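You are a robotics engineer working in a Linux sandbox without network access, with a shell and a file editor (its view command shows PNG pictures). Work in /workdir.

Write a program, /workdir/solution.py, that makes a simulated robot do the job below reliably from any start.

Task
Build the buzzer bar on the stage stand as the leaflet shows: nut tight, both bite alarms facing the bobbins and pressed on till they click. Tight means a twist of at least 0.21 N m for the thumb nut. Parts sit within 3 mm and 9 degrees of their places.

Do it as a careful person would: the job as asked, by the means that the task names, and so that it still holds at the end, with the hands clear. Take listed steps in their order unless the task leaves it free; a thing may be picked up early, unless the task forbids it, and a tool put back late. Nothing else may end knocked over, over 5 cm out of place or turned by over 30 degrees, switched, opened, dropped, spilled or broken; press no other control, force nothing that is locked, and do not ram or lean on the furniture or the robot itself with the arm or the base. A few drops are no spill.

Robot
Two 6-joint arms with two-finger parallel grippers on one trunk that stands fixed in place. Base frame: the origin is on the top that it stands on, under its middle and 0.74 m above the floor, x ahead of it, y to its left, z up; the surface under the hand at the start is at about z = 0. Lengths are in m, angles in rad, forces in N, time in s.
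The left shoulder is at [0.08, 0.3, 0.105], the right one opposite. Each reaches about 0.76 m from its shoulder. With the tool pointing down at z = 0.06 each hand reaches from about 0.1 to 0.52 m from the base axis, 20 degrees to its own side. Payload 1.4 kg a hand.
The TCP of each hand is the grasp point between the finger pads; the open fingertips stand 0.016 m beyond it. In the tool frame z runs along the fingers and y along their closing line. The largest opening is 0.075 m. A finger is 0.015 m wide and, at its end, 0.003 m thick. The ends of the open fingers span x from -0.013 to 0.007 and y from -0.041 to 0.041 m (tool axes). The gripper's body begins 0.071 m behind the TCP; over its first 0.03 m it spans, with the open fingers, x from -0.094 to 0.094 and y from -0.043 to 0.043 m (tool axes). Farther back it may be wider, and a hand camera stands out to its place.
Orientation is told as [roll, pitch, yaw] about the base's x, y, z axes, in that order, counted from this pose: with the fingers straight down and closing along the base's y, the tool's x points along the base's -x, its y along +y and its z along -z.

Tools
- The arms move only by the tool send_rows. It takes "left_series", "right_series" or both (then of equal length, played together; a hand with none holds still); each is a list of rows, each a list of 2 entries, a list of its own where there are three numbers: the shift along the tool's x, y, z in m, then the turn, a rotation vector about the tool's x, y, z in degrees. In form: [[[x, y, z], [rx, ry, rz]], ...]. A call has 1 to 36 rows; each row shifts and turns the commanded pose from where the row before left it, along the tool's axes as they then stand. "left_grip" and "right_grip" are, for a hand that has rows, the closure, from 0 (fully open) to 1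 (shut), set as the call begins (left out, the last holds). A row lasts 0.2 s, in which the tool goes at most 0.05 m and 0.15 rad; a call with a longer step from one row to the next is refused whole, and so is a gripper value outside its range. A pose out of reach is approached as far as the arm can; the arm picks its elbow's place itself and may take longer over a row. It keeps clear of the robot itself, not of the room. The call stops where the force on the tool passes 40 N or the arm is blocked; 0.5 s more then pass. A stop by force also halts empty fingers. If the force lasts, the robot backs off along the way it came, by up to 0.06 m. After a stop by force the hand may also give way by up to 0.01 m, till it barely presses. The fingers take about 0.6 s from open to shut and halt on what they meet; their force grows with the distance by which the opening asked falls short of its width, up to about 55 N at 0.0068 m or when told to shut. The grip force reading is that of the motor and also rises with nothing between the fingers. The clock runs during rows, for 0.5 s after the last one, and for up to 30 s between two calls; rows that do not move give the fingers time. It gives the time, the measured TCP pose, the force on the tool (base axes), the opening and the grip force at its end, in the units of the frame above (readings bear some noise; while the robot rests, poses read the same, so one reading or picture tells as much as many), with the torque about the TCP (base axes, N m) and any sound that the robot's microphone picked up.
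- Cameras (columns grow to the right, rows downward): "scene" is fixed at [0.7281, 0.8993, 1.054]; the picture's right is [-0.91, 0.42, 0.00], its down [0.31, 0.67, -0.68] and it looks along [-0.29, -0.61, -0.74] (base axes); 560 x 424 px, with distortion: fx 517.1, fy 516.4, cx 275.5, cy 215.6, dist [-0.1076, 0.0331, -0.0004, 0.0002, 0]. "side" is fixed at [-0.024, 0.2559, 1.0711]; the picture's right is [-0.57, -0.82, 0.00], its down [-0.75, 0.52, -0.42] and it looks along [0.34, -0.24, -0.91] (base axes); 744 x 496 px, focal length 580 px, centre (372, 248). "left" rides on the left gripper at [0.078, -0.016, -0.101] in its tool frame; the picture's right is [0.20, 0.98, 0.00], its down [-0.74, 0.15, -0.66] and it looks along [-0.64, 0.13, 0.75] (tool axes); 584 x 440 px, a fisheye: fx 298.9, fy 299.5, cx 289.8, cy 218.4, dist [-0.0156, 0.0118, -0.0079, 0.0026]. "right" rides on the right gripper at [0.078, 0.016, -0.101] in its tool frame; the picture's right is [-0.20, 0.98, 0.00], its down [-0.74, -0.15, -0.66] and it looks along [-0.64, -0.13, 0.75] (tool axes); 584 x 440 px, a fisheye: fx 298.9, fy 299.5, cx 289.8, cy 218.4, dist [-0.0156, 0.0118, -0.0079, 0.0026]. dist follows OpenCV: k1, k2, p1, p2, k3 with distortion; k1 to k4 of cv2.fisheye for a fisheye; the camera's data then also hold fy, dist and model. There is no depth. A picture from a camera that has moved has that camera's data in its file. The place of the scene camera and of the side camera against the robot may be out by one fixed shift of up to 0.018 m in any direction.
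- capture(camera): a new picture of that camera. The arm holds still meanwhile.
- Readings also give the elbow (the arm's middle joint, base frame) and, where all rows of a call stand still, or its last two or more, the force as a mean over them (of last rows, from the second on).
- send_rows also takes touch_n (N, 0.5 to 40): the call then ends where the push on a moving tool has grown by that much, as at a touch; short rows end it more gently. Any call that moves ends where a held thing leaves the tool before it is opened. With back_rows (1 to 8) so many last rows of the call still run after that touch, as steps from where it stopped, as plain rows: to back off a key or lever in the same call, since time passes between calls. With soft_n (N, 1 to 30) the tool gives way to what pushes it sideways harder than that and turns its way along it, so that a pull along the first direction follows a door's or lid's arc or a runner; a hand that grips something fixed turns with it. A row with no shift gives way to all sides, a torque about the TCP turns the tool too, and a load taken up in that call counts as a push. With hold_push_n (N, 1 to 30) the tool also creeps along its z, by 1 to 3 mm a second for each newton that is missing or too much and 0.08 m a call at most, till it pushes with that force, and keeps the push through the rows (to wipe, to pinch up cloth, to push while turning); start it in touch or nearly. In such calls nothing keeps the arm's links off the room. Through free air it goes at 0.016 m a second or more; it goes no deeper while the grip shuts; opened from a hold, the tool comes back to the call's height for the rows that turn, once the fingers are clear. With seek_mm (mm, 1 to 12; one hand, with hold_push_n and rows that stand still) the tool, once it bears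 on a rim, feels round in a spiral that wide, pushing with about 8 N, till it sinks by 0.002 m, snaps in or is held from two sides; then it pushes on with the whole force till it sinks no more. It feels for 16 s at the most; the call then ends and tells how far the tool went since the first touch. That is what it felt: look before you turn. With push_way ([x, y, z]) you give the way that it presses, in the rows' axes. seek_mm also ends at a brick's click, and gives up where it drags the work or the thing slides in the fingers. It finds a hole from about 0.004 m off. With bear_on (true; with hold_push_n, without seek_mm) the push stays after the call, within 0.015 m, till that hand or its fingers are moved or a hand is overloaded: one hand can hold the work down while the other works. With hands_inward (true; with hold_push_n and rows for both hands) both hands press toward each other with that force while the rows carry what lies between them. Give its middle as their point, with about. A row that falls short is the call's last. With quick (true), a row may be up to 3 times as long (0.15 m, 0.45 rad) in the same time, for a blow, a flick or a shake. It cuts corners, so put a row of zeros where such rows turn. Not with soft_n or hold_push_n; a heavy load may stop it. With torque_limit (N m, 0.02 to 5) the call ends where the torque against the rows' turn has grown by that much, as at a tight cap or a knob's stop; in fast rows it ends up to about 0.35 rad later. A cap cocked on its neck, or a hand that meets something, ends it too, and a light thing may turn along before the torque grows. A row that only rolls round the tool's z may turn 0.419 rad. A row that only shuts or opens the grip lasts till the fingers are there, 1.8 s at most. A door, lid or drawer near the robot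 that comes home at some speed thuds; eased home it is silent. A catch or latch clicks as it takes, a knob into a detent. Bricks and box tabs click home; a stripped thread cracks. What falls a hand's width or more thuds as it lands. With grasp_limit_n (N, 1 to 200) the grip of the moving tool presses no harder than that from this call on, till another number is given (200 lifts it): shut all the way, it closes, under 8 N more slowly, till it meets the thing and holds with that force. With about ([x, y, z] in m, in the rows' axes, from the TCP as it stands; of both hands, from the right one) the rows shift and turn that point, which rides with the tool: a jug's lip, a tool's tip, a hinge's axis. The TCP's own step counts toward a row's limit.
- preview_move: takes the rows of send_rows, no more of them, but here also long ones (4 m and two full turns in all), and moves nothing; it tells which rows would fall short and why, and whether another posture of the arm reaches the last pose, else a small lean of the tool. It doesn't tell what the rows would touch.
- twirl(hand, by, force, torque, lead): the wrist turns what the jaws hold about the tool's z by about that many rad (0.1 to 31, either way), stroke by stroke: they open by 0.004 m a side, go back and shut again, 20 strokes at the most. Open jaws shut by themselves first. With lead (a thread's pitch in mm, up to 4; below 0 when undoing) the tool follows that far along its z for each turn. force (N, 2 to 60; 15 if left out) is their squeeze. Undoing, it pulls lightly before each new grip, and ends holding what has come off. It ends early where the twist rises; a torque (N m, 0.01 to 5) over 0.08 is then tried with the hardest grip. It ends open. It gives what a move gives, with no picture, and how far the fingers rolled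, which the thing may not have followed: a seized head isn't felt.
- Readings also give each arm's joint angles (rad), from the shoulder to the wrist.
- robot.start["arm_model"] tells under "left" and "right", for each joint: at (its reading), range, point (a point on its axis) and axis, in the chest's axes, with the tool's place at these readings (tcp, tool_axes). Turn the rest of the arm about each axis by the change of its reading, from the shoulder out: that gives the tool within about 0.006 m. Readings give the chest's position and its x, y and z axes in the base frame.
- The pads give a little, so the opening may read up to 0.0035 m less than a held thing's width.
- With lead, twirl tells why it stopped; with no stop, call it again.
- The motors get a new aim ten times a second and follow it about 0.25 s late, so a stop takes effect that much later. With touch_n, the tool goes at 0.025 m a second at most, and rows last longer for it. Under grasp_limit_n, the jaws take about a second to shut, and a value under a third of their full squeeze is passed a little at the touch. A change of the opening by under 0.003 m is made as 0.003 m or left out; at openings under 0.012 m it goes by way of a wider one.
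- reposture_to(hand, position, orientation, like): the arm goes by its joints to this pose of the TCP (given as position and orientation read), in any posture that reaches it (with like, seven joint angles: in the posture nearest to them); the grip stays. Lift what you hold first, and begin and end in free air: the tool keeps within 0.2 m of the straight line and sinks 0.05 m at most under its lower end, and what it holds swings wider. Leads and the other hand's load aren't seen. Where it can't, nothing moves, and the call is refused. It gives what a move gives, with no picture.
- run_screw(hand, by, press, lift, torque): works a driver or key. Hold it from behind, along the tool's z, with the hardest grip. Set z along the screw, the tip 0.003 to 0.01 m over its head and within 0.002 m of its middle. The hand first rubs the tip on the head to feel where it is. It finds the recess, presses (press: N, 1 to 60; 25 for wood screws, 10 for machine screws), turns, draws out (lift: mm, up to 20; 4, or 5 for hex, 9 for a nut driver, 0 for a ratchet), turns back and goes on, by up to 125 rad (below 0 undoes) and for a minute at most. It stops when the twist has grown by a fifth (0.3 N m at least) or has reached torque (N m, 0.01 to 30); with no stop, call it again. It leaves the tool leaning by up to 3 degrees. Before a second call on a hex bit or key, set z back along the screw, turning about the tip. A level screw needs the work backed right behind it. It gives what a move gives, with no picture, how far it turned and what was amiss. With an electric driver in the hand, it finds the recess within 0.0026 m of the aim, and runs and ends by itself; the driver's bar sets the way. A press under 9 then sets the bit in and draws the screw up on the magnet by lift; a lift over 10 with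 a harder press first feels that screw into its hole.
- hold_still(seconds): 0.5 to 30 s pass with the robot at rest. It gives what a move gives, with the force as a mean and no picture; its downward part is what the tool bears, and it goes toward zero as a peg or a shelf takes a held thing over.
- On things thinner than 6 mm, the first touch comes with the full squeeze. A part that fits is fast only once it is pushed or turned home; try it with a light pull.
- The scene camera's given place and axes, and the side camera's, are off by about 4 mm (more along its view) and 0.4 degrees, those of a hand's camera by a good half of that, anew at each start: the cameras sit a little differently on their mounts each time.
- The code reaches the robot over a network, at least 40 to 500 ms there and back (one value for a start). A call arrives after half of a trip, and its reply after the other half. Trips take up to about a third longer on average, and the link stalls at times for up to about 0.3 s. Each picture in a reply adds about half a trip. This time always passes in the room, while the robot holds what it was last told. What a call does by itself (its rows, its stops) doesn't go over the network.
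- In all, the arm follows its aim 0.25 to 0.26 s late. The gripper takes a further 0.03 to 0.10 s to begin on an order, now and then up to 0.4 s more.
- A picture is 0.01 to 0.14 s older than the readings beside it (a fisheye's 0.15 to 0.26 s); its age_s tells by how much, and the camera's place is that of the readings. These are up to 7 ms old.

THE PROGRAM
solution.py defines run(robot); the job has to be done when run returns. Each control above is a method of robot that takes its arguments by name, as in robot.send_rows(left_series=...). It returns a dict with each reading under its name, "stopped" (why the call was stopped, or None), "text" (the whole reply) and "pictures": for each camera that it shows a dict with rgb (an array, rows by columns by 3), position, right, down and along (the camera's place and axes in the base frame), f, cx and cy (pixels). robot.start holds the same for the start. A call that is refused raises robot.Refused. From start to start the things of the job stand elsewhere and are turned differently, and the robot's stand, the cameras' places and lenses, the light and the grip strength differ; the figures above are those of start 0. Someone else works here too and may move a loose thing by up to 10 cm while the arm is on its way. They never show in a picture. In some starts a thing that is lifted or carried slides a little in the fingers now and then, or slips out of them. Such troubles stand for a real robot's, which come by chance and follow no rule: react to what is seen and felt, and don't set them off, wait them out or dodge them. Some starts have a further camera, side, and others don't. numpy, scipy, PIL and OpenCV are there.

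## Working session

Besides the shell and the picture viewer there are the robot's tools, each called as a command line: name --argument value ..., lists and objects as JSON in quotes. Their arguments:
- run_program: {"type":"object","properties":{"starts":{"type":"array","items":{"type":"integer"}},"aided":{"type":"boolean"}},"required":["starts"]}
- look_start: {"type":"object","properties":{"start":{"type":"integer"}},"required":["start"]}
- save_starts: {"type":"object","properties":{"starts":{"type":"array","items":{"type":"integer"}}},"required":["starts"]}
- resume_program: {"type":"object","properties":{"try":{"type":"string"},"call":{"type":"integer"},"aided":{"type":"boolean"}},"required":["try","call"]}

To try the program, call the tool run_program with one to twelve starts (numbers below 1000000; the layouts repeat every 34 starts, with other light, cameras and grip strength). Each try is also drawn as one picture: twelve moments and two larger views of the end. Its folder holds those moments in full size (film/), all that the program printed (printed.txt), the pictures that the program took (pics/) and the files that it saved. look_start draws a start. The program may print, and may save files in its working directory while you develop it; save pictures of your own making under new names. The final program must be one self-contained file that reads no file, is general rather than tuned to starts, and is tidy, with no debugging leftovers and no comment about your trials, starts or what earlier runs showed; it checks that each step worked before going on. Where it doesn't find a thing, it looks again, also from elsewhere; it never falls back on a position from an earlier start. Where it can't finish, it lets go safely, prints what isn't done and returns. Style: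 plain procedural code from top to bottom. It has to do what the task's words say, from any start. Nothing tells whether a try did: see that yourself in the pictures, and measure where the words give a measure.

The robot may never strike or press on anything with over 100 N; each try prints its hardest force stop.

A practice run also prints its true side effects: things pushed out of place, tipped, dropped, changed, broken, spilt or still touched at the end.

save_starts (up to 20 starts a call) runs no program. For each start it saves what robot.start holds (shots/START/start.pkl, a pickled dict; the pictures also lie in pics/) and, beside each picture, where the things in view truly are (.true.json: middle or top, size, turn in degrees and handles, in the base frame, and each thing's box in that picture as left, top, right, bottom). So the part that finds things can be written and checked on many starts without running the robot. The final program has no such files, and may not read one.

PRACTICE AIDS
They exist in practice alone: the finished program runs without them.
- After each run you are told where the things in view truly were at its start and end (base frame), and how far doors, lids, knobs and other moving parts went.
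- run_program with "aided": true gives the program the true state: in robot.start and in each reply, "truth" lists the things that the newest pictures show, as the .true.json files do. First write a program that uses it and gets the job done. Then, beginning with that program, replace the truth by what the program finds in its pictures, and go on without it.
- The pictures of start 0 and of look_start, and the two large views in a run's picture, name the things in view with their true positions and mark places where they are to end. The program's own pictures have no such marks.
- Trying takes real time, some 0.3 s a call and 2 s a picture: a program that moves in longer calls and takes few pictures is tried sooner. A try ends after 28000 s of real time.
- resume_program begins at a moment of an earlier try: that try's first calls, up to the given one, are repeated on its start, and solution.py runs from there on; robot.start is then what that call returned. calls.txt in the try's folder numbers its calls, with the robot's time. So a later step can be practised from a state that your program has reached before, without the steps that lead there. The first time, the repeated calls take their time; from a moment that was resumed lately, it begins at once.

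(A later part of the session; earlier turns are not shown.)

```bash
cd /workdir; cat src/e_world.py src/h_track.py
```

```text
# ---------------------------------------------------------------- what is known: one Kalman filter for arms and things
# An arm's errors: joint offsets, its base, its tool, its camera, a wobble that changes as it moves, and sag.

OFFSET, BASE, TOOL, LENS, WOBBLE, SAG = (slice(k, k + 6) for k in range(0, 36, 6))
WOBBLE_SPREAD = np.r_[[0.6 * MM] * 3, [0.15 * DEG] * 3]
ARM_SPREAD = np.r_[np.array([0.7, 1.0, 1.0, 4.0, 3.0, 2.0]) * DEG, np.array([14, 14, 9]) * MM, [0.6 * DEG] * 3,
                   [1.5 * MM] * 3, [0.4 * DEG] * 3, [2.5 * MM] * 3, [0.5 * DEG] * 3, WOBBLE_SPREAD,
                   np.array([0.001, 0.3, 0.3, 0.5, 0.5, 0.001]) * DEG]
TIME_ALLOWED = 2700


def new_world(robot):
    names = [name for name in KINDS for _ in range(2 if name in PAIRS else 1)] + ["nut"]
    size = len(ARM_SPREAD)
    things = [dict(KINDS[name], name=name, holder=None, seat=None, last=0, failures=[], fallen=False, give=0.0,
                   at=slice(2 * size + 6 * k, 2 * size + 6 * k + 6)) for k, name in enumerate(names)]
    arms = {}
    for k, hand in enumerate(HANDS):
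        read = read_pose(robot.start, hand)
        arms[hand] = dict(hand=hand, error=np.zeros(size), at=slice(k * size, (k + 1) * size), aim=read, read=read,
                          q=joints_for(hand, read)[0], opening=robot.start[hand + "_grip_width"], load=None,
                          offset=np.zeros(6), studied=False, mount=inv(read) @ camera_pose(robot.start["pictures"][hand]))
    world = dict(robot=robot, rng=np.random.default_rng(1), arms=arms, things=things[:-1], probe=things[-1],
                 reply=robot.start, looks=0, clicked=False, leniency=0.0)
    forget(world)
    return world


def forget(world):
    """Forgets all that was seen. What was learnt of the arms' errors stays, as a first guess only."""
    for thing in world["things"] + [world["probe"]]:
        thing.update(pose=None, sure=False, sights=0, hint=None, facing=0.0)
    for arm in world["arms"].values():
        arm["checks"] = 0
    world["hints"] = []
    world["cov"] = np.diag(np.r_[ARM_SPREAD, ARM_SPREAD, np.zeros(6 * len(world["things"]) + 6)] ** 2)


def overdue(world):
    return world["reply"]["t"] > TIME_ALLOWED


def named(world, name):
    return [thing for thing in world["things"] if thing["name"] == name]


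def partner(world, arm):
    return next(other for other in world["arms"].values() if other is not arm)


def true_joints(q, error):
    lean = np.cumsum(q[..., 1:4], -1)
    loads = np.stack([0 * q[..., 0], np.sin(lean[..., 0]), np.sin(lean[..., 1]), np.sin(lean[..., 2]),
                      np.sin(q[..., 4]), 0 * q[..., 0]], -1)
    return q + error[OFFSET] + error[SAG] * loads


def true_ends(hand, error):
    """What the errors put before and after the arm's own kinematics."""
    base = shift(*arm_base(hand))
    return base @ from_step(error[BASE]) @ inv(base), from_step(error[TOOL] + error[WOBBLE])


def frames_of(arm, q, error=None):
    """Where the links and the tool truly are when the joints read q."""
    error = arm["error"] if error is None else error
    before, after = true_ends(arm["hand"], error)
    frames = [before @ frame for frame in joint_frames(arm["hand"], true_joints(q, error))]
    return frames[:6] + [frames[6] @ after]


def tool_of(arm, error=None):
    return frames_of(arm, arm["q"], error)[6]


def lens_of(arm, error=None):
    return arm["mount"] @ from_step((arm["error"] if error is None else error)[LENS])


def camera_of(arm, error=None):
    return tool_of(arm, error) @ lens_of(arm, error)


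def joints_to(arm, tools):
    """The joint readings that truly put the tool at these poses, and how far they stay from their limits."""
    before, after = true_ends(arm["hand"], arm["error"])
    q = wanted = joints_for(arm["hand"], inv(before) @ tools @ inv(after))[0]
    for _ in range(2):
        q = q + wanted - true_joints(q, arm["error"])
    return q, np.minimum(q - JOINT_LOW, JOINT_HIGH - q).min(-1)


def pose_of(world, thing):
    return tool_of(world["arms"][thing["holder"]]) @ thing["pose"] if thing["holder"] else thing["pose"]


def adjoint(pose):
    """Turns a small step told in a pose's own frame into the same motion told in the outer frame."""
    axes = pose[:3, :3]
    return np.block([[axes, np.cross(pose[:3, 3], axes.T).T], [np.zeros((3, 3)), axes]])


def arm_twist(world, arm, frame_of):
    """How a frame on an arm moves (6 rows) with each of the filter's numbers."""
    twist, back = np.zeros((6, len(world["cov"]))), inv(frame_of(arm))
    change = np.array([frame_of(arm, arm["error"] + 1e-6 * e) @ back for e in np.eye(len(ARM_SPREAD))]) / 1e-6
    twist[:, arm["at"]] = np.c_[change[:, :3, 3], change[:, 2, 1], change[:, 0, 2], change[:, 1, 0]].T
    return twist


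def twist_of(world, thing):
    twist = np.zeros((6, len(world["cov"])))
    if thing["holder"]:
        twist = arm_twist(world, world["arms"][thing["holder"]], tool_of)
    twist[:, thing["at"]] = adjoint(pose_of(world, thing))
    return twist


def put(world, thing, pose, spread, axes, follows=None, holder=None):
    """Sets a thing's pose, in the room or in a hand. It shares the doubt of what it follows, and has a spread
    of its own along and about the axes of a given frame."""
    cov, at = world["cov"], thing["at"]
    rows = np.zeros((6, len(cov))) if follows is None else adjoint(inv(pose)) @ follows
    shared = rows @ cov
    cov[at], cov[:, at] = shared, shared.T
    cov[at, at] = shared @ rows.T
    thing.update(pose=pose, holder=holder, sure=True)
    loosen(world, thing, spread, axes)


def loosen(world, thing, spread, axes):
    root = adjoint(inv(thing["pose"]) @ axes) * spread
    root[5] *= thing["turns"] < 8
    world["cov"][thing["at"], thing["at"]] += root @ root.T


def reframe(world, thing, change):
    """Tells a thing's pose by another frame on it, as where it is taken for one of its twins."""
    cov, at, rows = world["cov"], thing["at"], adjoint(inv(change))
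    cov[at] = rows @ cov[at]
    cov[:, at] = cov[:, at] @ rows.T
    thing["pose"] = thing["pose"] @ change


def learn(world, rows, facts, pull):
    """The filter's update, from what was learnt about some combinations (rows) of its numbers."""
    cov = world["cov"]
    shared = cov @ rows.T
    gain = shared @ np.linalg.inv(np.eye(len(rows)) + facts @ rows @ shared)
    change = gain @ pull
    cov -= gain @ facts @ shared.T
    cov[:] = (cov + cov.T) / 2
    for arm in world["arms"].values():
        arm["error"] = arm["error"] + change[arm["at"]]
    for thing in world["things"] + [world["probe"]]:
        if thing["pose"] is not None:
            thing["pose"] = thing["pose"] @ from_step(change[thing["at"]])


def note_pose(world, arm, read):
    """Takes in a new reading of the tool's pose. The farther the arm went, the less is left of its old wobble."""
    q = joints_for(arm["hand"], read)[0]
    travel = np.abs(q - arm["q"]).max()
    keep = math.exp(-travel / 0.4 - min(travel / 0.03, 0.15))
    at = np.arange(len(world["cov"]))[arm["at"]][WOBBLE]
    world["cov"][at] *= keep
    world["cov"][:, at] *= keep
    world["cov"][at, at] += (1 - keep ** 2) * WOBBLE_SPREAD ** 2
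    arm["error"][WOBBLE] *= keep
    arm.update(read=read, q=q)


def mount_of(arm):
    """The place on the table under an arm's shoulder."""
    return shift(*arm_base(arm["hand"])[:2] + arm["error"][BASE][:2])


def fixtures(world):
    """The arms' mounts, and the trunk that stands between them."""
    drift = np.mean([arm["error"][BASE][:2] for arm in world["arms"].values()], axis=0)
    return [(TRUNK, shift(*drift))] + [(MOUNT, mount_of(arm)) for arm in world["arms"].values()]


def arm_bodies(arm, q=None, opening=None):
    frames = frames_of(arm, arm["q"] if q is None else q)
    return list(zip(LINKS, frames)) + hand_bodies(arm["hand"], frames[6], arm["opening"] if opening is None else opening)


# ---------------------------------------------------------------- keeping track of things that are known

def others_before(world, camera, thing):
    return [(other["shape"], inv(camera) @ pose_of(world, other)) for other in world["things"]
            if other["sure"] and other is not thing]


def showing(world, view, thing):
    """Which share of a thing lies in the free part of a picture, and how large it looks (pixels)."""
    at = carry(inv(camera_of(view["arm"])) @ pose_of(world, thing), thing["shape"]["at"][::7])
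    pixels = project(view["picture"], at)
    free = sample(view["free"], pixels) > np.linalg.norm(at, axis=1)
    return free.mean(), np.ptp(pixels[free], axis=0).max() if free.any() else 0.0


def measure(world, view, shape, pose, twist, others, slack):
    """Fits a model to a picture, as far from its pose as the filter allows, and prepares the filter's lesson."""
    camera = camera_of(view["arm"])
    local = inv(camera) @ pose
    rows = adjoint(inv(camera @ shift(*local[:3, 3]))) @ (twist - view["twist"])
    middle = carry(local, [shape["centre"]])[0]
    pixel = np.linalg.norm(middle) / view["picture"]["f"]
    blur = 0.35 * pixel / shape["size"]
    noise = np.diag([0.3 * pixel + slack[0]] * 3 + [blur + slack[1]] * 3) ** 2
    noise[:3, :3] += (blur ** 2 + slack[2] ** 2) * np.outer(middle, middle)
    lever = adjoint(shift(*middle - local[:3, 3]))
    noise = lever @ noise @ lever.T
    root = root_of(rows @ world["cov"] @ rows.T + noise)
    fit = fit_model(view, shape, local, others, root, world["rng"])
    if fit:
        whiten = np.linalg.inv(root)
        soften = np.linalg.inv(3 * np.eye(6) + fit["facts"] @ whiten @ noise @ whiten.T)
        fit.update(lesson=(whiten @ rows, soften @ fit["facts"], soften @ fit["pull"]),
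                   scatter=np.linalg.norm(pixel_slopes(view["picture"], local, [shape["centre"]])[1][0] @ root, 2))
    return fit


def sight(world, view, thing):
    others = others_before(world, camera_of(view["arm"]), thing)
    fit = measure(world, view, thing["shape"], pose_of(world, thing), twist_of(world, thing), others, thing["slack"])
    if fit:
        up = camera_of(view["arm"])[2, :3] if thing["fallen"] else None
        fit["agreement"], fit["colour"] = agreement(view, thing["shape"], fit["pose"], others, up)
        fit["facing"] = facing(view, fit["pose"], others) if "alarm" in thing["name"] else 0.0
    return fit


def check_fingers(world, view):
    """Learns how the camera sits on the hand, from where it sees the open fingers."""
    arm = view["arm"]
    whole = dict(view, free=np.full_like(view["free"], 9))
    fit = measure(world, whole, OPEN_TIPS, tool_of(arm), arm_twist(world, arm, tool_of), [], (0.0, DEG, 0.0))
    if fit and fit["share"] > 0.4:
        learn(world, *fit["lesson"])
    return fit
```

```bash
cd /workdir; python3 dev/cu.py 031_start148 "blue bobbin" 132 133 134 135 136 137 -h 0.04 -n 300
```

```text
(no output)
```

View /workdir/pics/a.png

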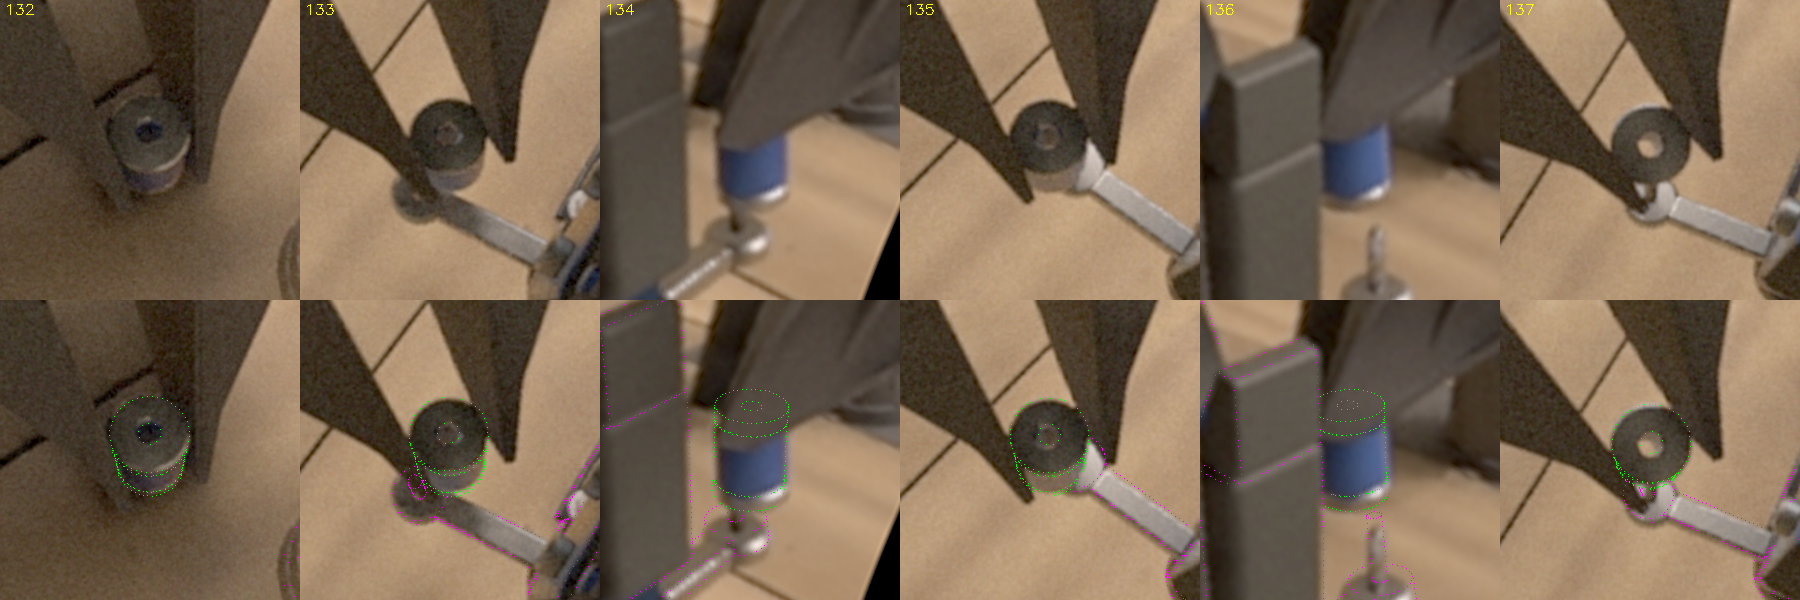

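```bash
cd /workdir; grep -nE "^(look|FIT|MARK lined|lower|PICK|HEARD|watch)" runs/031_start148/log.txt | awk -F: '$1>1558 && $1<2150' | cut -c1-110; grep -n "arm\b\|bobbin" src/c_models.py | head -20; grep -n "def play_of" -A12 src/*.py
```

```text
1559:FIT blue bobbin 0.395
1561:watch 0.710 0.958 0.932 0.193
1563:look 143 right
1573:look 144 left
1580:look 145 right
1591:look 146 left
1599:MARK lined 523 1219.100 look 146
1600:lower 17.000 [-0.172 -0.079 16.389  0.027  2.208 -2.617] [1.2, -2.6, 1.5]
1601:lower 13.000 [-2.492  0.545 15.679  4.053 20.69  -2.006] [0.8, -3.1, 2.8]
1602:lower 9.000 [-5.047  1.246 14.856 12.296 38.25  -3.173] [-0.6, -4.4, 5.3]
1611:lower 7.363 [-3.969 -2.117 10.331 -3.99  25.283 -8.431] [0.9, -3.4, 2.3]
1612:lower 3.363 [-6.157 -2.333  8.827 -6.257 43.414 -5.026] [-1.9, -3.2, 5.9]
1621:look 147 right
1638:look 148 right
1654:look 149 right
1658:look 150 right
1665:PICK blue bobbin right 0.107 0.041 0.000 [ 0.001  0.     0.02  -0.    -2.897 -0.   ] [ 0.215 -0.234  0.02
1667:look 151 right
1671:look 152 right
1675:look 153 right
1677:FIT blue bobbin 0.335
1679:watch 0.607 0.875 0.898 0.177
1681:look 154 right
1689:look 155 left
1694:look 156 right
1702:look 157 left
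1710:MARK lined 575 1311.500 look 157
1711:lower 17.000 [ 0.486  0.407 17.158  1.708 -3.648  3.375] [1.4, -0.7, 0.6]
1712:lower 13.000 [-1.386  0.148 15.477  3.594  7.372  1.912] [-0.9, -0.3, 4.4]
1713:lower 9.000 [-4.473  0.335 14.013  6.73  28.203  2.483] [0.7, -3.3, 7.0]
1722:look 158 right
1732:FIT blue bobbin 0.372
1734:watch 0.667 1.000 0.863 0.182
1736:look 159 right
1744:look 160 left
1756:look 161 right
1764:look 162 left
1777:MARK lined 598 1342.700 look 162
1778:lower 17.000 [-1.14  -0.608 19.669 -2.501  3.786 -1.601] [0.1, -3.6, 7.1]
1779:lower 13.000 [-1.296 -1.374 15.886 -9.535  9.476  0.31 ] [0.0, -0.7, 2.5]
1780:lower 9.000 [-0.652 -1.809 12.082 -9.174  5.555 -0.63 ] [0.7, -0.6, 6.2]
1789:look 163 right
1798:FIT blue bobbin 0.446
1800:watch 0.327 1.000 0.988 0.313
1802:look 164 right
1810:look 165 left
1818:look 166 right
1828:look 167 left
1839:MARK lined 624 1388.000 look 167
1840:lower 17.000 [ 0.484 -0.027 19.872  1.15  -3.337 -1.221] [0.6, 2.3, 10.0]
1841:HEARD 626 pop
1842:lower 13.000 [ 1.93  -0.934 15.57  -2.185 -9.515 -1.102] [-0.8, -0.5, 2.5]
1843:lower 9.000 [  3.736  -1.205  12.808  -5.025 -16.67   -2.034] [-0.8, 0.5, 9.2]
1845:lower 5.739 [  3.038   1.514   6.525  -0.99  -11.478   1.886] [-2.3, -4.3, -2.6]
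1846:lower 1.739 [  3.544   1.509   4.547  -2.242 -13.946   1.519] [1.1, -1.6, 1.1]
1847:lower -2.000 [  3.595   1.378   0.957  -1.248 -23.805   1.301] [-0.1, -3.6, 2.2]
1848:look 168 right
1858:look 169 left
1865:look 170 right
1875:look 171 right
1885:look 172 right
1891:look 173 right
1899:PICK blue bobbin right 0.103 0.041 0.000 [ 0.001  0.     0.02  -0.    -2.897 -0.   ] [ 0.329 -0.256  0.02
1901:look 174 right
1908:look 175 right
1914:look 176 right
1917:FIT blue bobbin 0.517
1919:watch 0.389 1.000 0.983 0.286
1921:look 177 right
1930:look 178 left
1946:look 179 right
1956:look 180 left
1977:MARK lined 667 1476.500 look 180
1978:lower 17.000 [ 1.447  0.002 17.782  0.163  0.539 -1.766] [0.6, 0.3, 0.9]
1979:lower 13.000 [ 2.581 -1.109 15.297 -3.378 -7.185 -2.438] [0.0, -0.4, 4.9]
1980:lower 9.000 [  5.837  -1.87   12.51   -5.26  -19.032  -7.2  ] [-0.3, -1.3, 6.5]
1989:look 181 right
1999:FIT blue bobbin 0.697
2001:watch 0.298 0.875 0.992 0.288
2003:look 182 right
2012:look 183 left
2028:look 184 right
2038:look 185 left
2056:MARK lined 690 1508.200 look 185
2057:lower 17.000 [ 0.431  0.094 17.407 -0.98  -4.263  2.871] [1.5, 1.5, 1.8]
2058:lower 13.000 [ 0.66  -0.924 14.464 -0.147 -9.32   2.554] [1.2, -1.3, 2.1]
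2059:lower 9.000 [  2.305  -1.852  12.452  -0.109 -21.903   0.359] [-0.7, -1.1, 4.7]
2062:lower 4.967 [ -0.43    3.793   6.694  16.848 -12.749  10.26 ] [2.4, 0.2, 2.4]
2063:lower 0.967 [  0.567   3.675   4.866  20.683 -20.78    9.778] [0.5, -3.2, 3.5]
2072:look 186 right
2083:FIT blue bobbin 0.809
2085:watch 0.927 1.000 0.983 0.183
2087:look 187 right
2096:look 188 left
2106:look 189 right
2114:look 190 left
2126:MARK lined 718 1553.900 look 190
2127:lower 17.000 [ 0.207 -0.634 17.287  3.635 -4.342  0.615] [4.8, -1.1, 0.3]
2128:lower 13.000 [-0.991 -1.547 14.998  2.28  -1.545 -2.585] [3.0, -3.2, 3.4]
2129:lower 9.000 [-1.723 -1.432 13.076  1.965  5.656 -3.009] [-1.3, -4.2, 7.1]
2138:look 191 right
2148:look 192 right
47:def bobbin_solids(colour):
144:    "red alarm": kind(alarm_solids("red"), 0.73, ALARM_TILTS, 2, ALARM_FALLS),
145:    "blue alarm": kind(alarm_solids("blue"), 0.73, ALARM_TILTS, 2, ALARM_FALLS),
148:    "red bobbin": kind(bobbin_solids("red"), 0.7, toppled=[(90, 0)], turns=24, slack=(0.0, DEG, 0.018)),
149:    "blue bobbin": kind(bobbin_solids("blue"), 0.7, toppled=[(90, 0)], turns=24, slack=(0.0, DEG, 0.018)),
150:    "arm": kind(arm_solids(), 0.57, toppled=ARM_FALLS, slack=(0.2 * MM, 0.7 * DEG, 0.025), least=130),
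152:PAIRS = ("peg block", "ears", "arm")
src/i_find.py:314:def play_of(thing, scale):
src/i_find.py-315-    """How far, along and about which axes, a thing can shift where it is: in the fingers, on a post or on the table."""
src/i_find.py-316-    if thing["holder"]:
src/i_find.py-317-        return scale * np.r_[np.array([1.5, 0.2, 1.5]) * MM, np.array([0.6, 4, 0.6]) * DEG], shift(0, 0, 0.008)
src/i_find.py-318-    if thing["seat"]:
src/i_find.py-319-        return scale * np.r_[np.array([0.15, 0.15, 0.5]) * MM, np.array([0.7, 0.7, 1]) * DEG], thing["pose"]
src/i_find.py-320-    rise, lean = (1.0, 2.0) if thing["fallen"] else (0.05, 0.1)
src/i_find.py-321-    return scale * np.r_[np.array([1.5, 1.5, rise]) * MM, np.array([lean, lean, 3]) * DEG], shift(*thing["pose"][:3, 3])
src/i_find.py-322-
src/i_find.py-323-
src/i_find.py-324-def look(world, arm):
src/i_find.py-325-    """Takes a picture, checks all the things that it should show, and looks in it for those that are missing."""
src/i_find.py-326-    view = snap(world, arm)
```

```bash
cd /workdir; python3 dev/cu.py 031_start148 "blue bobbin" 141 146 157 162 167 180 -h 0.04 -n 300; sed -n 20,75p src/c_models.py
```

```text
        ring = np.array([a - across, b - across, b + across, a + across])
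        solids += [solid("black", np.c_[ring, [0] * 4], np.c_[ring, [12.8] * 4]), rod("black", 85 * s, -30, 0, 13, 29),
                   solid("steel", *(square(85 * s, -30, z, width) for z, width in ((13, 9.8), (40.5, 9.8), (43.6, 6))))]
    return solids


def arm_solids():
    return [block("steel", -12.7, 12.7, -12.7, 12.7, 0.2, 7.5, hole=square(0, 0, 0, 11.1)),
            block("steel", -4.7, 4.7, -50.5, -12, 0.8, 6.2), solid("steel", circle(0, -58, 1, 19), circle(0, -58, 7.7, 17.9)),
            rod("steel", 0, -58, 7.7, 27.2, 4.1)]


def ears_solids():
    rods = [part for x in (-18, 18) for part in (rod("grey", x, 24, 6.6, 112, 5.2), rod("lime", x, 24, 112, 119.3, 6.7))]
    return [block("black", -12.7, 12.7, -12.7, 14.5, 0, 6.8, hole=square(0, 0, 0, 10.9)),
            block("black", -23.5, 23.5, 13.6, 29.7, 0, 6.6), *rods]


def alarm_solids(colour):
    horns = [solid("grey", rect(*sorted((4.1 * s, 21 * s)), -11.4, 11.4, 62.5),
                   rect(*sorted((14.9 * s, 20 * s)), -11.4, 11.4, 85.5)) for s in (-1, 1)]
    body = solid("grey", rect(-18.5, 18.5, -11.5, 11.5, 13.6, 1.5), rect(-20.7, 20.7, -13.7, 13.7, 16.4, 2.9),
                 rect(-20.7, 20.7, -13.7, 13.7, 62.5, 2.9))
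    knobs = [rod("steel", x, 45, 13.7, 19.5, 10, pose=rot_x(math.pi / 2), edges=False) for x in (-10, 10)]
    return [block(colour, -10.7, 10.7, -10.7, 10.7, 0, 13.6, hole=square(0, 0, 0, 11)), body, *horns, *knobs]


def bobbin_solids(colour):
    return [rod("steel", 0, 0, 0, 4.5, 19.4), rod(colour, 0, 0, 4.5, 22.6, 19),
            rod("steel", 0, 0, 22.6, 26.6, 19.4, hole=circle(0, 0, 0, 5.6, 10))]


def nut_solids():
    return [rod("brass", 0, 0, 0.2, 11.6, 29.1, hole=circle(0, 0, 0, 8.5, 10))]


def peg_solids():
    return [block("wood", -34.6, 34.6, -34.6, 34.6, 0, 11), rod("wood", 0, 0, 11, 22.6, 7)]


def leaflet_solids():
    return [block("paper", -210, 210, 0, 3, 0, 305, pose=shift(0, -0.0965, 0.002) @ rot_x(-30 * DEG)),
            solid("paper", rect(-170, 170, -80, 96, 0), rect(-170, 170, 15, 20, 180), edges=False),
            block("paper", -210, 210, -92, 96, 0, 1.5, edges=False)]


WALL = model([block("table", -900, 900, 105, 200, 0, 900, edges=False)])


# ---------------------------------------------------------------- the robot's shape

OPEN = 0.075
# Cuts through a finger: z, the span in x, and the thickness. The first set encloses it, the second traces its tip.
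FINGER_CUTS = ((16, -7, 6.5, 3.4), (-4, -23, 7, 6.5), (-35, -46, 9, 15), (-48, -66, 9, 20), (-56, -100, 9, 24),
               (-69, -100, 9, 24))
TIP_CUTS = ((16, -5.2, 5.4, 3.3), (3.7, -16.3, 4.7, 5.0), (-30, -38.7, 9.7, 10.3))
```

View /workdir/pics/a.png

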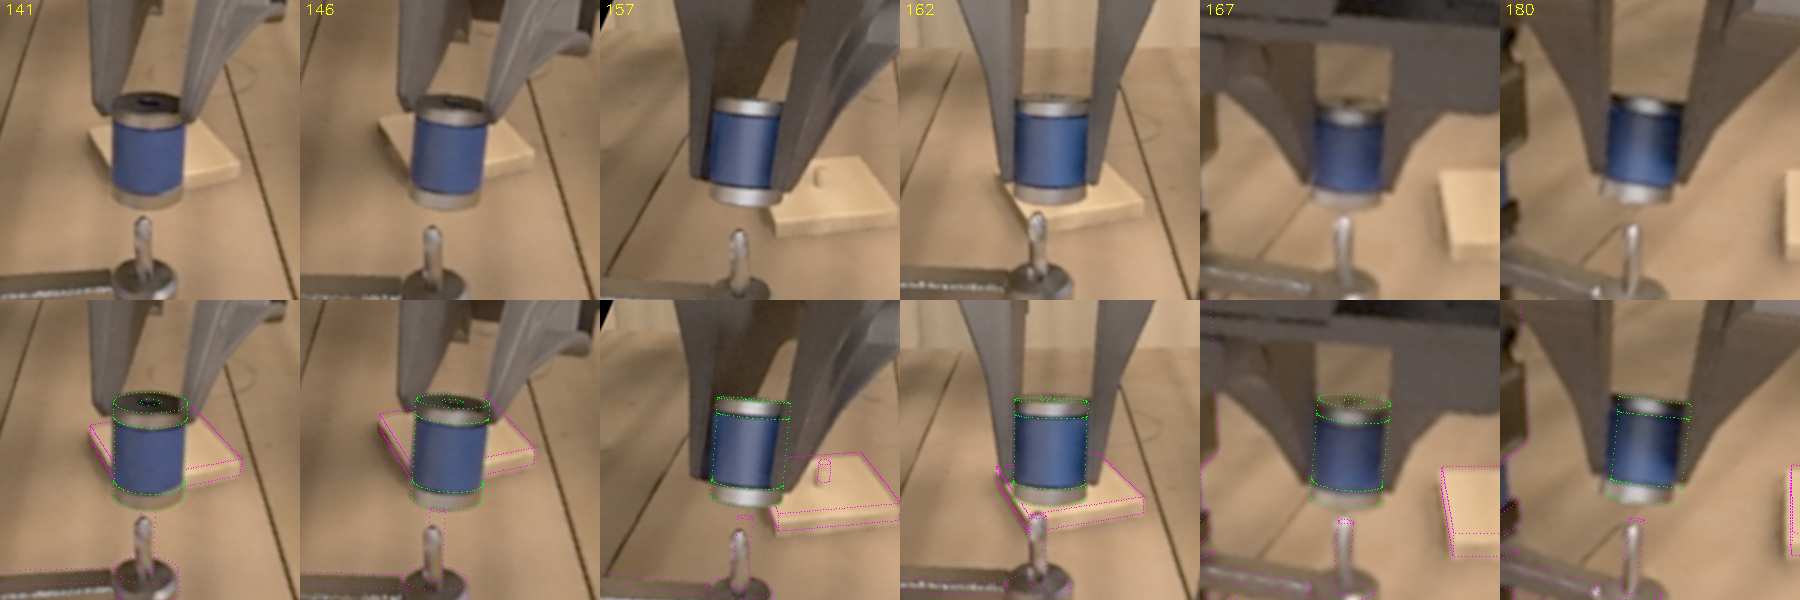

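```bash
cd /workdir; python3 dev/cu.py 031_start148 "blue bobbin" 140 145 156 161 166 179 -h 0.06 -n 300; cp pics/a.png pics/a1.png;  python3 dev/cu.py 031_start148 "arm" 133 138 143 154 159 164 -h 0.06 -n 300
```

```text
(no output)
```

View /workdir/pics/a1.png

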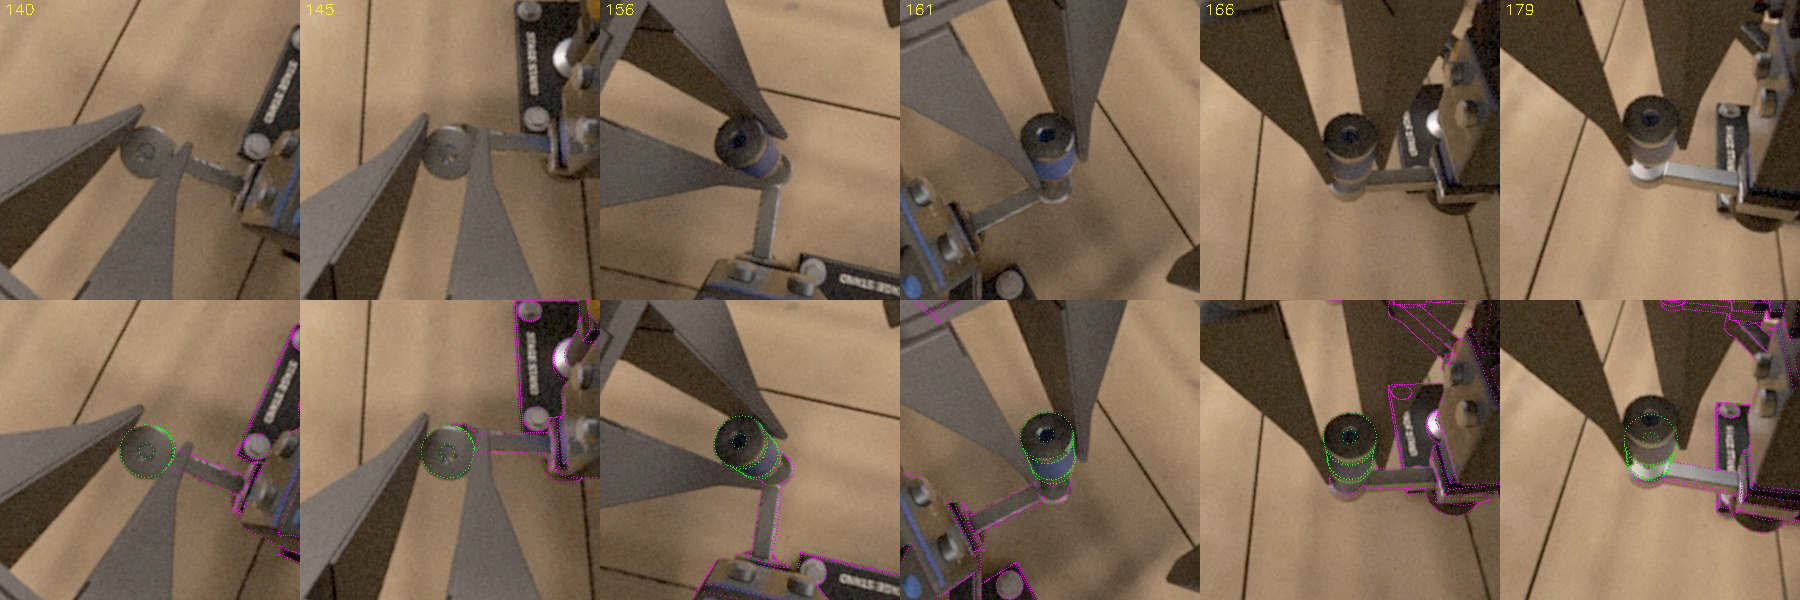

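```bash
cd /workdir; sed -n 255,470p src/i_find.py
```

```text
    return fit["seen"] * min(1.0, 1.5 * fit["bare"]) * min(1.0, (max(0.28, 2 * thing["shape"]["size"]) / np.linalg.norm(fit["pose"][:3, 3])) ** 2)


def doubt(thing, amount):
    """Counts a look that failed to show a thing against it. One that was hardly ever seen is then given up."""
    thing["sights"] -= amount
    if thing["sights"] < -1.0:
        thing.update(sure=False, sights=0, pose=None if thing["name"] == "leaflet" else thing["pose"])


def merit_of(thing, fit):
    """About zero for a clear sight, far below where the thing is not there."""
    return fit["share"] - thing["clear"] + 0.15 * (min(fit["agreement"], 0.7) - 0.5) + min(fit["colour"], 0)


def wider_sight(world, view, thing, fit):
    """A better fit than the given one, if giving the thing more play brings one; the filter then keeps that play."""
    cov, strained = world["cov"].copy(), np.linalg.norm(fit["step"]) > 4.5
    loosen(world, thing, *play_of(thing, 3.5))
    wider = sight(world, view, thing)
    fuller = wider and wider["share"] * wider["length"] > (0.9 if strained else 1.1) * fit["share"] * fit["length"]
    if fuller and merit_of(thing, wider) > max(merit_of(thing, fit) + (-0.01 if strained else 0.07), -0.2):
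        LOG("   shifted", thing["name"], fit)
        return wider
    world["cov"] = cov
    return None


def follow_thing(world, view, thing, wary):
    """Checks a thing in a picture that should show it. A hand's camera learns nothing new from a load that sits as before.
    If it is wary, a wide search counts only where it ends in a clear sight of long edges; else it tells how wide (pixels)."""
    part, size = showing(world, view, thing)
    fit = sight(world, view, thing) if part > 0.15 and size > 12 else None
    if fit is None:
        return 0.0
    arm, known, wider, wide = view["arm"], thing["sure"] and thing["sights"] > 2, None, fit["scatter"] > 6
    if wary and wide and (fit["length"] < 12 * min(fit["scatter"], 22) or merit_of(thing, fit) < -0.04):
        LOG("   unclear", thing["name"], thing["sure"], fit["scatter"], merit_of(thing, fit), fit)
        return fit["scatter"]
    fixed = known and thing["name"] in ("leaflet", "stand")
    if thing["sure"] and not fixed and part > 0.35:
        if arm["load"] is thing or merit_of(thing, fit) < -0.1 or np.linalg.norm(fit["step"]) > 4.5:
            wider = wider_sight(world, view, thing, fit)
    fit = wider or fit
    merit, least = merit_of(thing, fit), -0.03 if not thing["sure"] else -0.12 if wide else -0.33 if known else -0.2
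    if merit > (least if part > 0.5 else least / 2) and (part > 0.25 or known):
        if wider or arm["load"] is not thing or not arm["studied"]:
            learn(world, *fit["lesson"])
        arm["studied"] = arm["studied"] or arm["load"] is thing
        thing.update(sure=True, sights=thing["sights"] + worth_of(thing, fit), last=world["looks"],
                     facing=min(thing["facing"] + fit["facing"], 2.0))
    elif part > 0.6 and fit["seen"] > 0.6 and fit["length"] > 40:
        thing["sure"] = bool(fixed or thing["holder"] or thing["seat"])
    elif thing["name"] == "leaflet" and not fixed and part > 0.3 and merit < -0.2:
        doubt(thing, 0.7)
    LOG("   seen" if just_seen(world, thing) else "   vague", thing["name"], thing["sure"], part, size, merit, fit["scatter"], fit)
    return 0.0


def play_of(thing, scale):
    """How far, along and about which axes, a thing can shift where it is: in the fingers, on a post or on the table."""
    if thing["holder"]:
        return scale * np.r_[np.array([1.5, 0.2, 1.5]) * MM, np.array([0.6, 4, 0.6]) * DEG], shift(0, 0, 0.008)
    if thing["seat"]:
        return scale * np.r_[np.array([0.15, 0.15, 0.5]) * MM, np.array([0.7, 0.7, 1]) * DEG], thing["pose"]
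    rise, lean = (1.0, 2.0) if thing["fallen"] else (0.05, 0.1)
    return scale * np.r_[np.array([1.5, 1.5, rise]) * MM, np.array([lean, lean, 3]) * DEG], shift(*thing["pose"][:3, 3])


def look(world, arm):
    """Takes a picture, checks all the things that it should show, and looks in it for those that are missing."""
    view = snap(world, arm)
    world["looks"] += 1
    LOG("look", world["looks"], arm["hand"])
    if arm["opening"] > OPEN - 0.001 and arm["checks"] < 5:
        check_fingers(world, view)
        arm["checks"] += 1
    known = sorted((thing for thing in world["things"] if thing["pose"] is not None), key=lambda thing: -thing["sights"])
    unclear = [(follow_thing(world, view, thing, True), thing) for thing in known]
    if any(just_seen(world, thing) for thing in known) or all(scatter < 15 or not thing["sure"] for scatter, thing in unclear):
        for scatter, thing in unclear:
            if scatter:
                follow_thing(world, view, thing, False)
        discover(world, view)
    LOGVIEW(world, view)


def just_seen(world, thing):
    return thing["last"] == world["looks"]


def chances(world, missing):
    """For each cell of the table, how likely it is that one of the missing things lies there."""
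    stand, leaflet = named(world, "stand")[0], named(world, "leaflet")[0]
    odds = 1.0 * (np.linalg.norm(CELLS[:, :2] - (stand["pose"][:2, 3] if stand["sure"] else [0.34, 0.06]), axis=1) < 0.45)
    if leaflet["sure"]:
        x, y, _ = carry(inv(leaflet["pose"]), CELLS).T
        across, depth = (0.48, 0.62) if stand["sure"] else (0.35, 0.5)
        x = x - (inv(leaflet["pose"]) @ stand["pose"])[0, 3] if stand["sure"] else x
        odds = np.maximum(0.3 * odds, np.exp(-(x / across) ** 4 - (y / depth) ** 8)) * ((y < -0.11) | ((y < 0) & (np.abs(x) > 0.22)))
    odds = odds * on_bench(CELLS, "stand")
    return sum(odds if thing["pose"] is None else
               0.1 * odds + 3 * np.exp(-(np.linalg.norm(CELLS[:, :2] - thing["pose"][:2, 3], axis=1) / 0.12) ** 4) for thing in missing)


def survey(world, wanted, views):
    """Looks from place after place till the wanted things are found and each is seen well. Tells whether they are.
    The longer it takes, the less clear a sight has to be."""
    seen, arms = np.zeros(len(CELLS)), [arm for arm in world["arms"].values() if not arm["load"]]
    for count in range(0 if overdue(world) else views):
        missing = [thing for thing in wanted if not thing["sure"]]
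        hinted = [thing for thing in missing if thing["hint"] is not None]
        vague = [thing for thing in wanted if thing["sure"] and thing["sights"] < 1.5 and thing["name"] != "leaflet"]
        unseen = [thing["name"] for thing in missing if thing["pose"] is None]
        distances = (0.27, 0.4) if (unseen and count < 9) or any(name in UNSEEN for name in unseen) else (0.2, 0.3)
        world["leniency"], checked = float(np.clip(0.005 * (count - 7), 0, 0.08)), []
        if hinted and count % 2 and (count > 4 or not unseen):
            distances = np.maximum(distances, np.array([1.5, 2.2]) * hinted[0]["shape"]["size"])
            arm = go_look(world, arms, np.vstack([thing["hint"] for thing in hinted]), lambda sharp: sharp ** 2, distances)
            for thing in hinted:
                thing["hint"] = None
        elif missing and not (vague and count > 6 and count % 3 == 0):
            odds = chances(world, missing)
            arm = go_look(world, arms, CELLS, lambda sharp: np.maximum(sharp - seen, 0) * odds, distances)
        elif vague:
            middles = np.array([carry(thing["pose"], [thing["shape"]["centre"]])[0] for thing in vague])
            arm, checked = go_look(world, arms, middles, lambda sharp: sharp ** 2, np.maximum(distances, (0.22, 0.3))), vague
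        else:
            break
        if arm:
            look(world, arm)
            camera = camera_of(arm)
            sharp = sharpness(world, arm, camera[None], CELLS, distances[0])[0] * unhidden(world, arm, camera, CELLS)
            seen = 0.95 * (seen + (1 - seen) * sharp)
        for thing in () if arm and any(just_seen(world, thing) for thing in checked) else checked:
            doubt(thing, 0.6)
    world["leniency"] = 0.0
    for thing in wanted:
        if thing["sure"] and thing["fallen"]:
            ground(world, thing)
    return all(thing["sure"] for thing in wanted)
```

```bash
cd /workdir; cat src/g_look.py; sed -n '/^def fit_model/,/^def [a-eg-z]/p' src/d_edges.py
```

```text
# ---------------------------------------------------------------- choosing where to look from

CELLS = np.array([(x, y, 0.01) for x in np.arange(0, 0.75, 0.035) for y in np.arange(-0.56, 0.65, 0.035)])


def robot_bodies(world):
    return fixtures(world) + [body for arm in world["arms"].values() for body in arm_bodies(arm)]


def view_from(world, arm, picture):
    """Prepares a hand camera's picture that was taken where the arm now stands."""
    note_pose(world, arm, camera_pose(picture) @ inv(arm["mount"]))
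    camera = camera_of(arm)
    view = make_view(picture, camera, robot_bodies(world))
    view.update(arm=arm, twist=arm_twist(world, arm, camera_of))
    return view


def snap(world, arm):
    return view_from(world, arm, world["robot"].capture(camera=arm["hand"])["pictures"][arm["hand"]])


def sight_mask(world, arm):
    """Where in its pictures a hand camera sees past its own open fingers."""
    if "mask" not in arm:
        picture = world["robot"].start["pictures"][arm["hand"]]
        free = make_view(picture, arm["mount"], hand_bodies(arm["hand"], np.eye(4), OPEN))["free"]
        arm.update(picture=picture, mask=cv2.erode(np.float32(free > 1), np.ones((25, 25))))
    return arm["picture"], arm["mask"]


def sharpness(world, arm, cameras, points, enough, slope=0.65):
    """How well each camera pose shows each point, from 0 to 1; nearer than a distance or steeper than a slope adds nothing."""
    picture, mask = sight_mask(world, arm)
    at = carry(inv(cameras), points).astype(np.float32)
    distance = np.linalg.norm(at, axis=-1)
    steep = np.clip((cameras[:, None, 2, 3] - points[:, 2]) / distance / slope, 0, 1)
    return sample(mask, project(picture, at)) * np.minimum(enough / distance, 1) ** 2 * steep


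def blockers_for(world, arm):
    """The bodies that can stand in the way of an arm's camera, besides its own."""
    bodies = [(t["shape"], pose_of(world, t)) for t in world["things"] if t["pose"] is not None and not t["holder"]]
    return bodies + arm_bodies(partner(world, arm)) + fixtures(world)


def unhidden(world, arm, camera, points):
    """Which of the points no other thing hides from a camera."""
    toward = points - camera[:3, 3]
    return cast(blockers_for(world, arm), camera[:3, 3], unit(toward))[0] > np.linalg.norm(toward, axis=1) - 0.05


def spread_over(thing, count):
    """So many points, spread over a thing's edges."""
    edges = thing["shape"]["at"]
    return edges[np.linspace(0, len(edges) - 1, count).astype(int)]


def viewpoints(world, arm, points, worth, distances, count=1500):
    """Random joint readings from which a hand camera sees some of the points."""
    rng = world["rng"]
    picture, mask = sight_mask(world, arm)
    targets = points[rng.choice(len(points), count, p=worth / worth.sum())]
    toward = targets - arm_base(arm["hand"])
    tools = (rot_z(np.arctan2(toward[:, 1], toward[:, 0])) @ rot_y(math.pi - rng.uniform(-0.2, 1.0, count))
             @ rot_x(rng.normal(0, 0.35, count)) @ rot_z(rng.uniform(-2, 2, count)))
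    cameras = tools @ lens_of(arm)
    pixels = np.argwhere(mask[:, 120:-120] > 0)[:, ::-1] + [120.0, 0]
    rays = rays_of(picture, pixels[rng.integers(len(pixels), size=count)]) * rng.uniform(*distances, (count, 1))
    tools[:, :3, 3] = targets - np.einsum("nij,nj->ni", cameras[:, :3, :3], rays) - cameras[:, :3, 3]
    q, margin = joints_to(arm, tools)
    return q[margin > 0.08]


def go_look(world, arms, points, gain, distances):
    """Takes one of the arms to where it sees best. The gain tells what a view of the points, as sharp as given, is worth."""
    offers = []
    for arm in arms:
        q = viewpoints(world, arm, points, gain(np.ones(len(points))) + 1e-9, distances)
        if len(q):
            cameras = frames_of(arm, q)[6] @ lens_of(arm)
            sharp = sharpness(world, arm, cameras, points, distances[0])
            effort = 1 + 0.1 * np.abs(q - arm["q"]).max(1)
            best = np.argsort(-gain(sharp).sum(1) / effort)[:200]
            best = best[room(arm, q[best], scene_for(world, arm), OPEN) > WIDE][:8]
            offers += [(gain(sharp[k] * unhidden(world, arm, cameras[k], points)).sum() / effort[k], arm, q[k]) for k in best]
    for worth, arm, q in sorted(offers, key=lambda offer: -offer[0])[:4]:
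        if worth > 0 and go(world, arm, q, OPEN):
            return arm
    return None


def rise(world, arm):
    """Lifts a hand straight up from where it stands at the start, and draws it in high above the things."""
    tool = tool_at(arm["hand"], arm["q"])
    swing = rot_z(arm["q"][0])
    lean = [shift(*tool[:3, 3] + UP * up) @ swing @ rot_y(-pitch) @ inv(swing) @ shift(*-tool[:3, 3]) @ tool
            for up, pitch in ((0.03, 0.08), (0.07, 0.25), (0.13, 0.45))]
    corners = [arm["q"], *joints_for(arm["hand"], np.array(lean))[0]]
    corners += [np.r_[arm["q"][0], PARKED[1:]], parked(arm)]
    way = through(arm, corners)
    return follow(world, arm, way, np.full(len(way), 0.03), OPEN)


def parked(arm):
    return PARKED * [-SIDE[arm["hand"]], 1, 1, 1, 1, 1]


def scene_beside(world, arm, tools):
    """All that the other arm has to keep clear of while this one goes to some tool poses."""
    bodies = [(shape, pose, 0.01) for q in joints_to(arm, np.array(tools))[0] for shape, pose in arm_bodies(arm, q)]
    return joined(scene_for(world, partner(world, arm), other_arm=False), hulls(bodies))


def make_way(world, arm, tools):
    """Parks the other arm where it leaves room for this one at some tool poses."""
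    other = partner(world, arm)
    spots = np.array([np.r_[swing * SIDE[other["hand"]], PARKED[1:]] for swing in (0.7, 1.1, 0.3, 1.5, -0.1, -0.5)])
    spare = room(other, spots, scene_beside(world, arm, tools))
    for k in np.argsort(0.002 * np.abs(spots[:, 0] - other["q"][0]) - np.minimum(spare, 0.04))[:4]:
        if np.abs(spots[k] - other["q"]).max() < 0.06 or go(world, other, spots[k]):
            return True
    return False


def watch(world, arm, tools):
    """Takes the other arm to where it sees this one's load from the side, and leaves room for it at some tool poses."""
    other, thing, rng = partner(world, arm), arm["load"], world["rng"]
    pose, scene = pose_of(world, thing), scene_beside(world, arm, tools)
    points = carry(pose, spread_over(thing, 24))
    bodies = blockers_for(world, other)
    q = np.vstack([other["q"], viewpoints(world, other, points, np.ones(len(points)), (0.17, 0.45), 4000)])
    for scale in (0.0, 0.3, 0.2, 0.1):
        q = np.vstack([q] + [q + rng.normal(size=q.shape) * scale for _ in range(30 if scale else 0)])
        q = q[np.minimum(q - JOINT_LOW, JOINT_HIGH - q).min(1) > 0.08]
        q = q[room(other, q, scene, OPEN) > 0.025]
        if not len(q):
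            return False
        cameras = frames_of(other, q)[6] @ lens_of(other)
        eyes = cameras[:, :3, 3]
        free = np.array([cast(bodies, point, unit(eyes - point))[0] > np.linalg.norm(eyes - point, axis=1) for point in points]).T
        across = np.cross(unit(pose[:3, 3] - eyes), unit(pose[:3, 3] - camera_of(arm)[:3, 3]))
        worth = (sharpness(world, other, cameras, points, 0.18, 0.3) * free).mean(1) * free.mean(1) * (across ** 2).sum(1)
        best = np.argsort(-worth / (1 + 0.2 * np.abs(q - other["q"]).max(1)))[:30]
        q, worth = q[best], worth[best]
    LOG("watch", worth[0], free[best[0]].mean(), np.linalg.norm(across[best[0]]), np.linalg.norm(eyes[best[0]] - pose[:3, 3]))
    return any(worth[k] > 0.04 and go(world, other, q[k], OPEN) for k in range(0, len(q), 14))
def fit_model(view, shape, pose, others, root, rng):
    """The best fit of a model near a pose in the camera's frame; the root tells how far it may be off."""
    marks = outline(view, shape, pose, others, 90)
    if len(marks["at"]) < 8:
        return None
    fits = [polish(view, shape, pose, others, root, step) for step in search_steps(view, marks, pose, root, rng)]
    return max((fit for fit in fits if fit), key=lambda fit: fit["merit"], default=None)


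# ---------------------------------------------------------------- telling paints apart

# Each paint's log lightness, blueness and greenness against the table near it, and how much they vary.
PAINT_HUE = np.array([[-0.05, 0.0, 0.0], [-1.9, 0.1, -0.02], [-1.0, 0.2, -0.02], [-0.25, 0.26, -0.04], [-0.9, -1.1, -0.5],
                      [-0.8, 1.1, -0.28], [-0.85, -0.87, 0.23], [0.0, -0.25, 0.45], [0.3, 0.02, 0.02], [0.6, 0.41, -0.07]])
PAINT_RANGE = np.array([[0.16, 0.05, 0.018], [0.65, 0.25, 0.06], [0.6, 0.22, 0.045], [0.55, 0.17, 0.035], [0.7, 0.45, 0.18],
                        [0.7, 0.4, 0.11], [0.45, 0.25, 0.08], [0.45, 0.22, 0.12], [0.13, 0.06, 0.018], [0.4, 0.09, 0.025]])


def evidence(view):
```

```bash
cd /workdir; for r in runs/0{20,25,26,31}_start*; do echo "$(basename $r) $(for p in bar nut arm ears 'red alarm' 'blue alarm' 'red bobbin' 'blue bobbin'; do echo -n "$(grep -c "^FIT $p" $r/log.txt) "; done) pop:$(grep -c 'HEARD.*pop' $r/log.txt) $(grep -E '^SITS.*bobbin True' $r/log.txt | sed -E 's/.*True \[[^]]* ([-0-9.]+) *\] .*/\1/' | tr '\n' ' ')"; done; grep -h HEARD runs/0*/log.txt | awk '{$1="";$2="";print}' | sort | uniq -c
```

```text
020_start110 0 0 0 0 0 0 0 0  pop:0 
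020_start111 1 1 2 0 0 0 0 0  pop:0 
020_start112 1 1 2 2 2 1 1 1  pop:0 0.112 -0.024 
020_start113 1 1 1 0 0 0 0 0  pop:0 
020_start114 1 1 2 2 1 4 0 0  pop:0 
020_start115 1 1 2 2 1 1 1 1  pop:0 1.978 -0.784 
020_start116 1 1 2 2 1 1 4 2  pop:0 3.281 2.558 -1.123 1.47 
020_start117 1 1 2 2 1 1 1 1  pop:0 0.906 -1.102 
020_start118 1 1 2 2 1 1 1 1  pop:0 -1.272 -0.778 
020_start119 2 1 2 2 1 2 1 2  pop:0 -0.591 0.425 0.589 
020_start121 1 1 2 2 1 1 1 2  pop:0 -1.482 0.308 0.603 -1.285 
020_start122 1 1 2 2 1 1 1 2  pop:0 -1.55 -0.429 
025_start157 1 1 2 2 1 1 2 1  pop:0 -1.179 -0.178 
025_start158 2 2 2 2 1 1 1 5  pop:0 -1.222 -4.151 -2.415 0.261 
025_start159 1 1 2 2 1 1 1 1  pop:0 -1.138 -0.668 
025_start160 1 1 2 2 1 1 1 1  pop:0 1.025 -0.659 
025_start161 1 1 2 2 1 1 1 1  pop:0 -1.245 -0.257 
025_start162 1 1 2 2 1 1 1 1  pop:0 0.032 -0.856 
025_start163 1 1 2 2 1 1 1 1  pop:0 -1.016 1.244 
025_start164 1 1 2 2 1 1 1 1  pop:0 -1.119 -0.944 
025_start165 1 1 2 2 1 1 1 1  pop:0 -1.131 -1.157 
025_start166 1 1 2 2 0 0 0 0  pop:0 
025_start167 1 1 2 2 1 1 1 1  pop:0 -1.103 -1.47 
025_start169 1 1 2 2 1 1 1 1  pop:0 -0.165 -2.066 
026_start136 2 1 2 2 1 1 1 1  pop:0 3.056 2.186 
026_start137 3 1 2 2 1 1 1 1  pop:0 -0.957 0.469 
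026_start138 1 1 2 2 1 1 1 2  pop:0 -0.778 -0.705 
026_start139 1 1 2 2 1 1 1 1  pop:0 -0.844 -1.113 
026_start140 1 1 2 2 1 1 1 1  pop:0 0.408 -3.483 
026_start141 1 1 2 2 1 2 1 1  pop:0 -1.38 -0.331 
026_start142 1 1 2 2 1 1 1 1  pop:0 -0.837 -0.944 
026_start143 1 2 2 2 0 0 0 0  pop:0 
026_start144 1 1 2 2 1 1 1 4  pop:0 -0.865 1.629 -1.016 1.876 -0.658 -0.388 
026_start145 1 1 2 3 1 1 1 1  pop:0 -1.791 -1.543 
026_start146 1 1 2 2 1 1 1 1  pop:0 -3.915 -1.33 
026_start147 1 1 0 0 0 0 0 0  pop:0 
031_start135 1 1 2 2 1 1 1 1  pop:0 0.637 -2.013 
031_start148 1 1 2 2 1 1 1 20  pop:1 -1.902 0.487 -0.514 
031_start149 1 1 2 2 1 1 1 1  pop:0 -1.236 -1.862 
031_start150 1 1 2 2 1 1 1 1  pop:0 -1.125 2.531 
031_start151 1 1 2 2 1 1 1 1  pop:0 -0.866 -1.002 
031_start152 1 1 2 2 1 2 1 2  pop:0 -1.787 1.531 -0.987 
031_start153 1 1 3 2 1 1 1 2  pop:0 -0.253 -0.021 
031_start154 1 1 2 2 1 1 1 1  pop:0 1.402 -1.028 
031_start155 1 1 2 2 1 1 1 1  pop:0 -1.001 -1.07 
031_start156 1 1 2 2 1 1 1 1  pop:0 -0.663 -1.141 
031_start168 1 2 2 2 1 1 0 0  pop:1 
031_start177 1 1 3 2 1 1 1 1  pop:0 -1.582 -0.398 
      2   pop
     99   snap
     16   thud
      2   thud, thud
```

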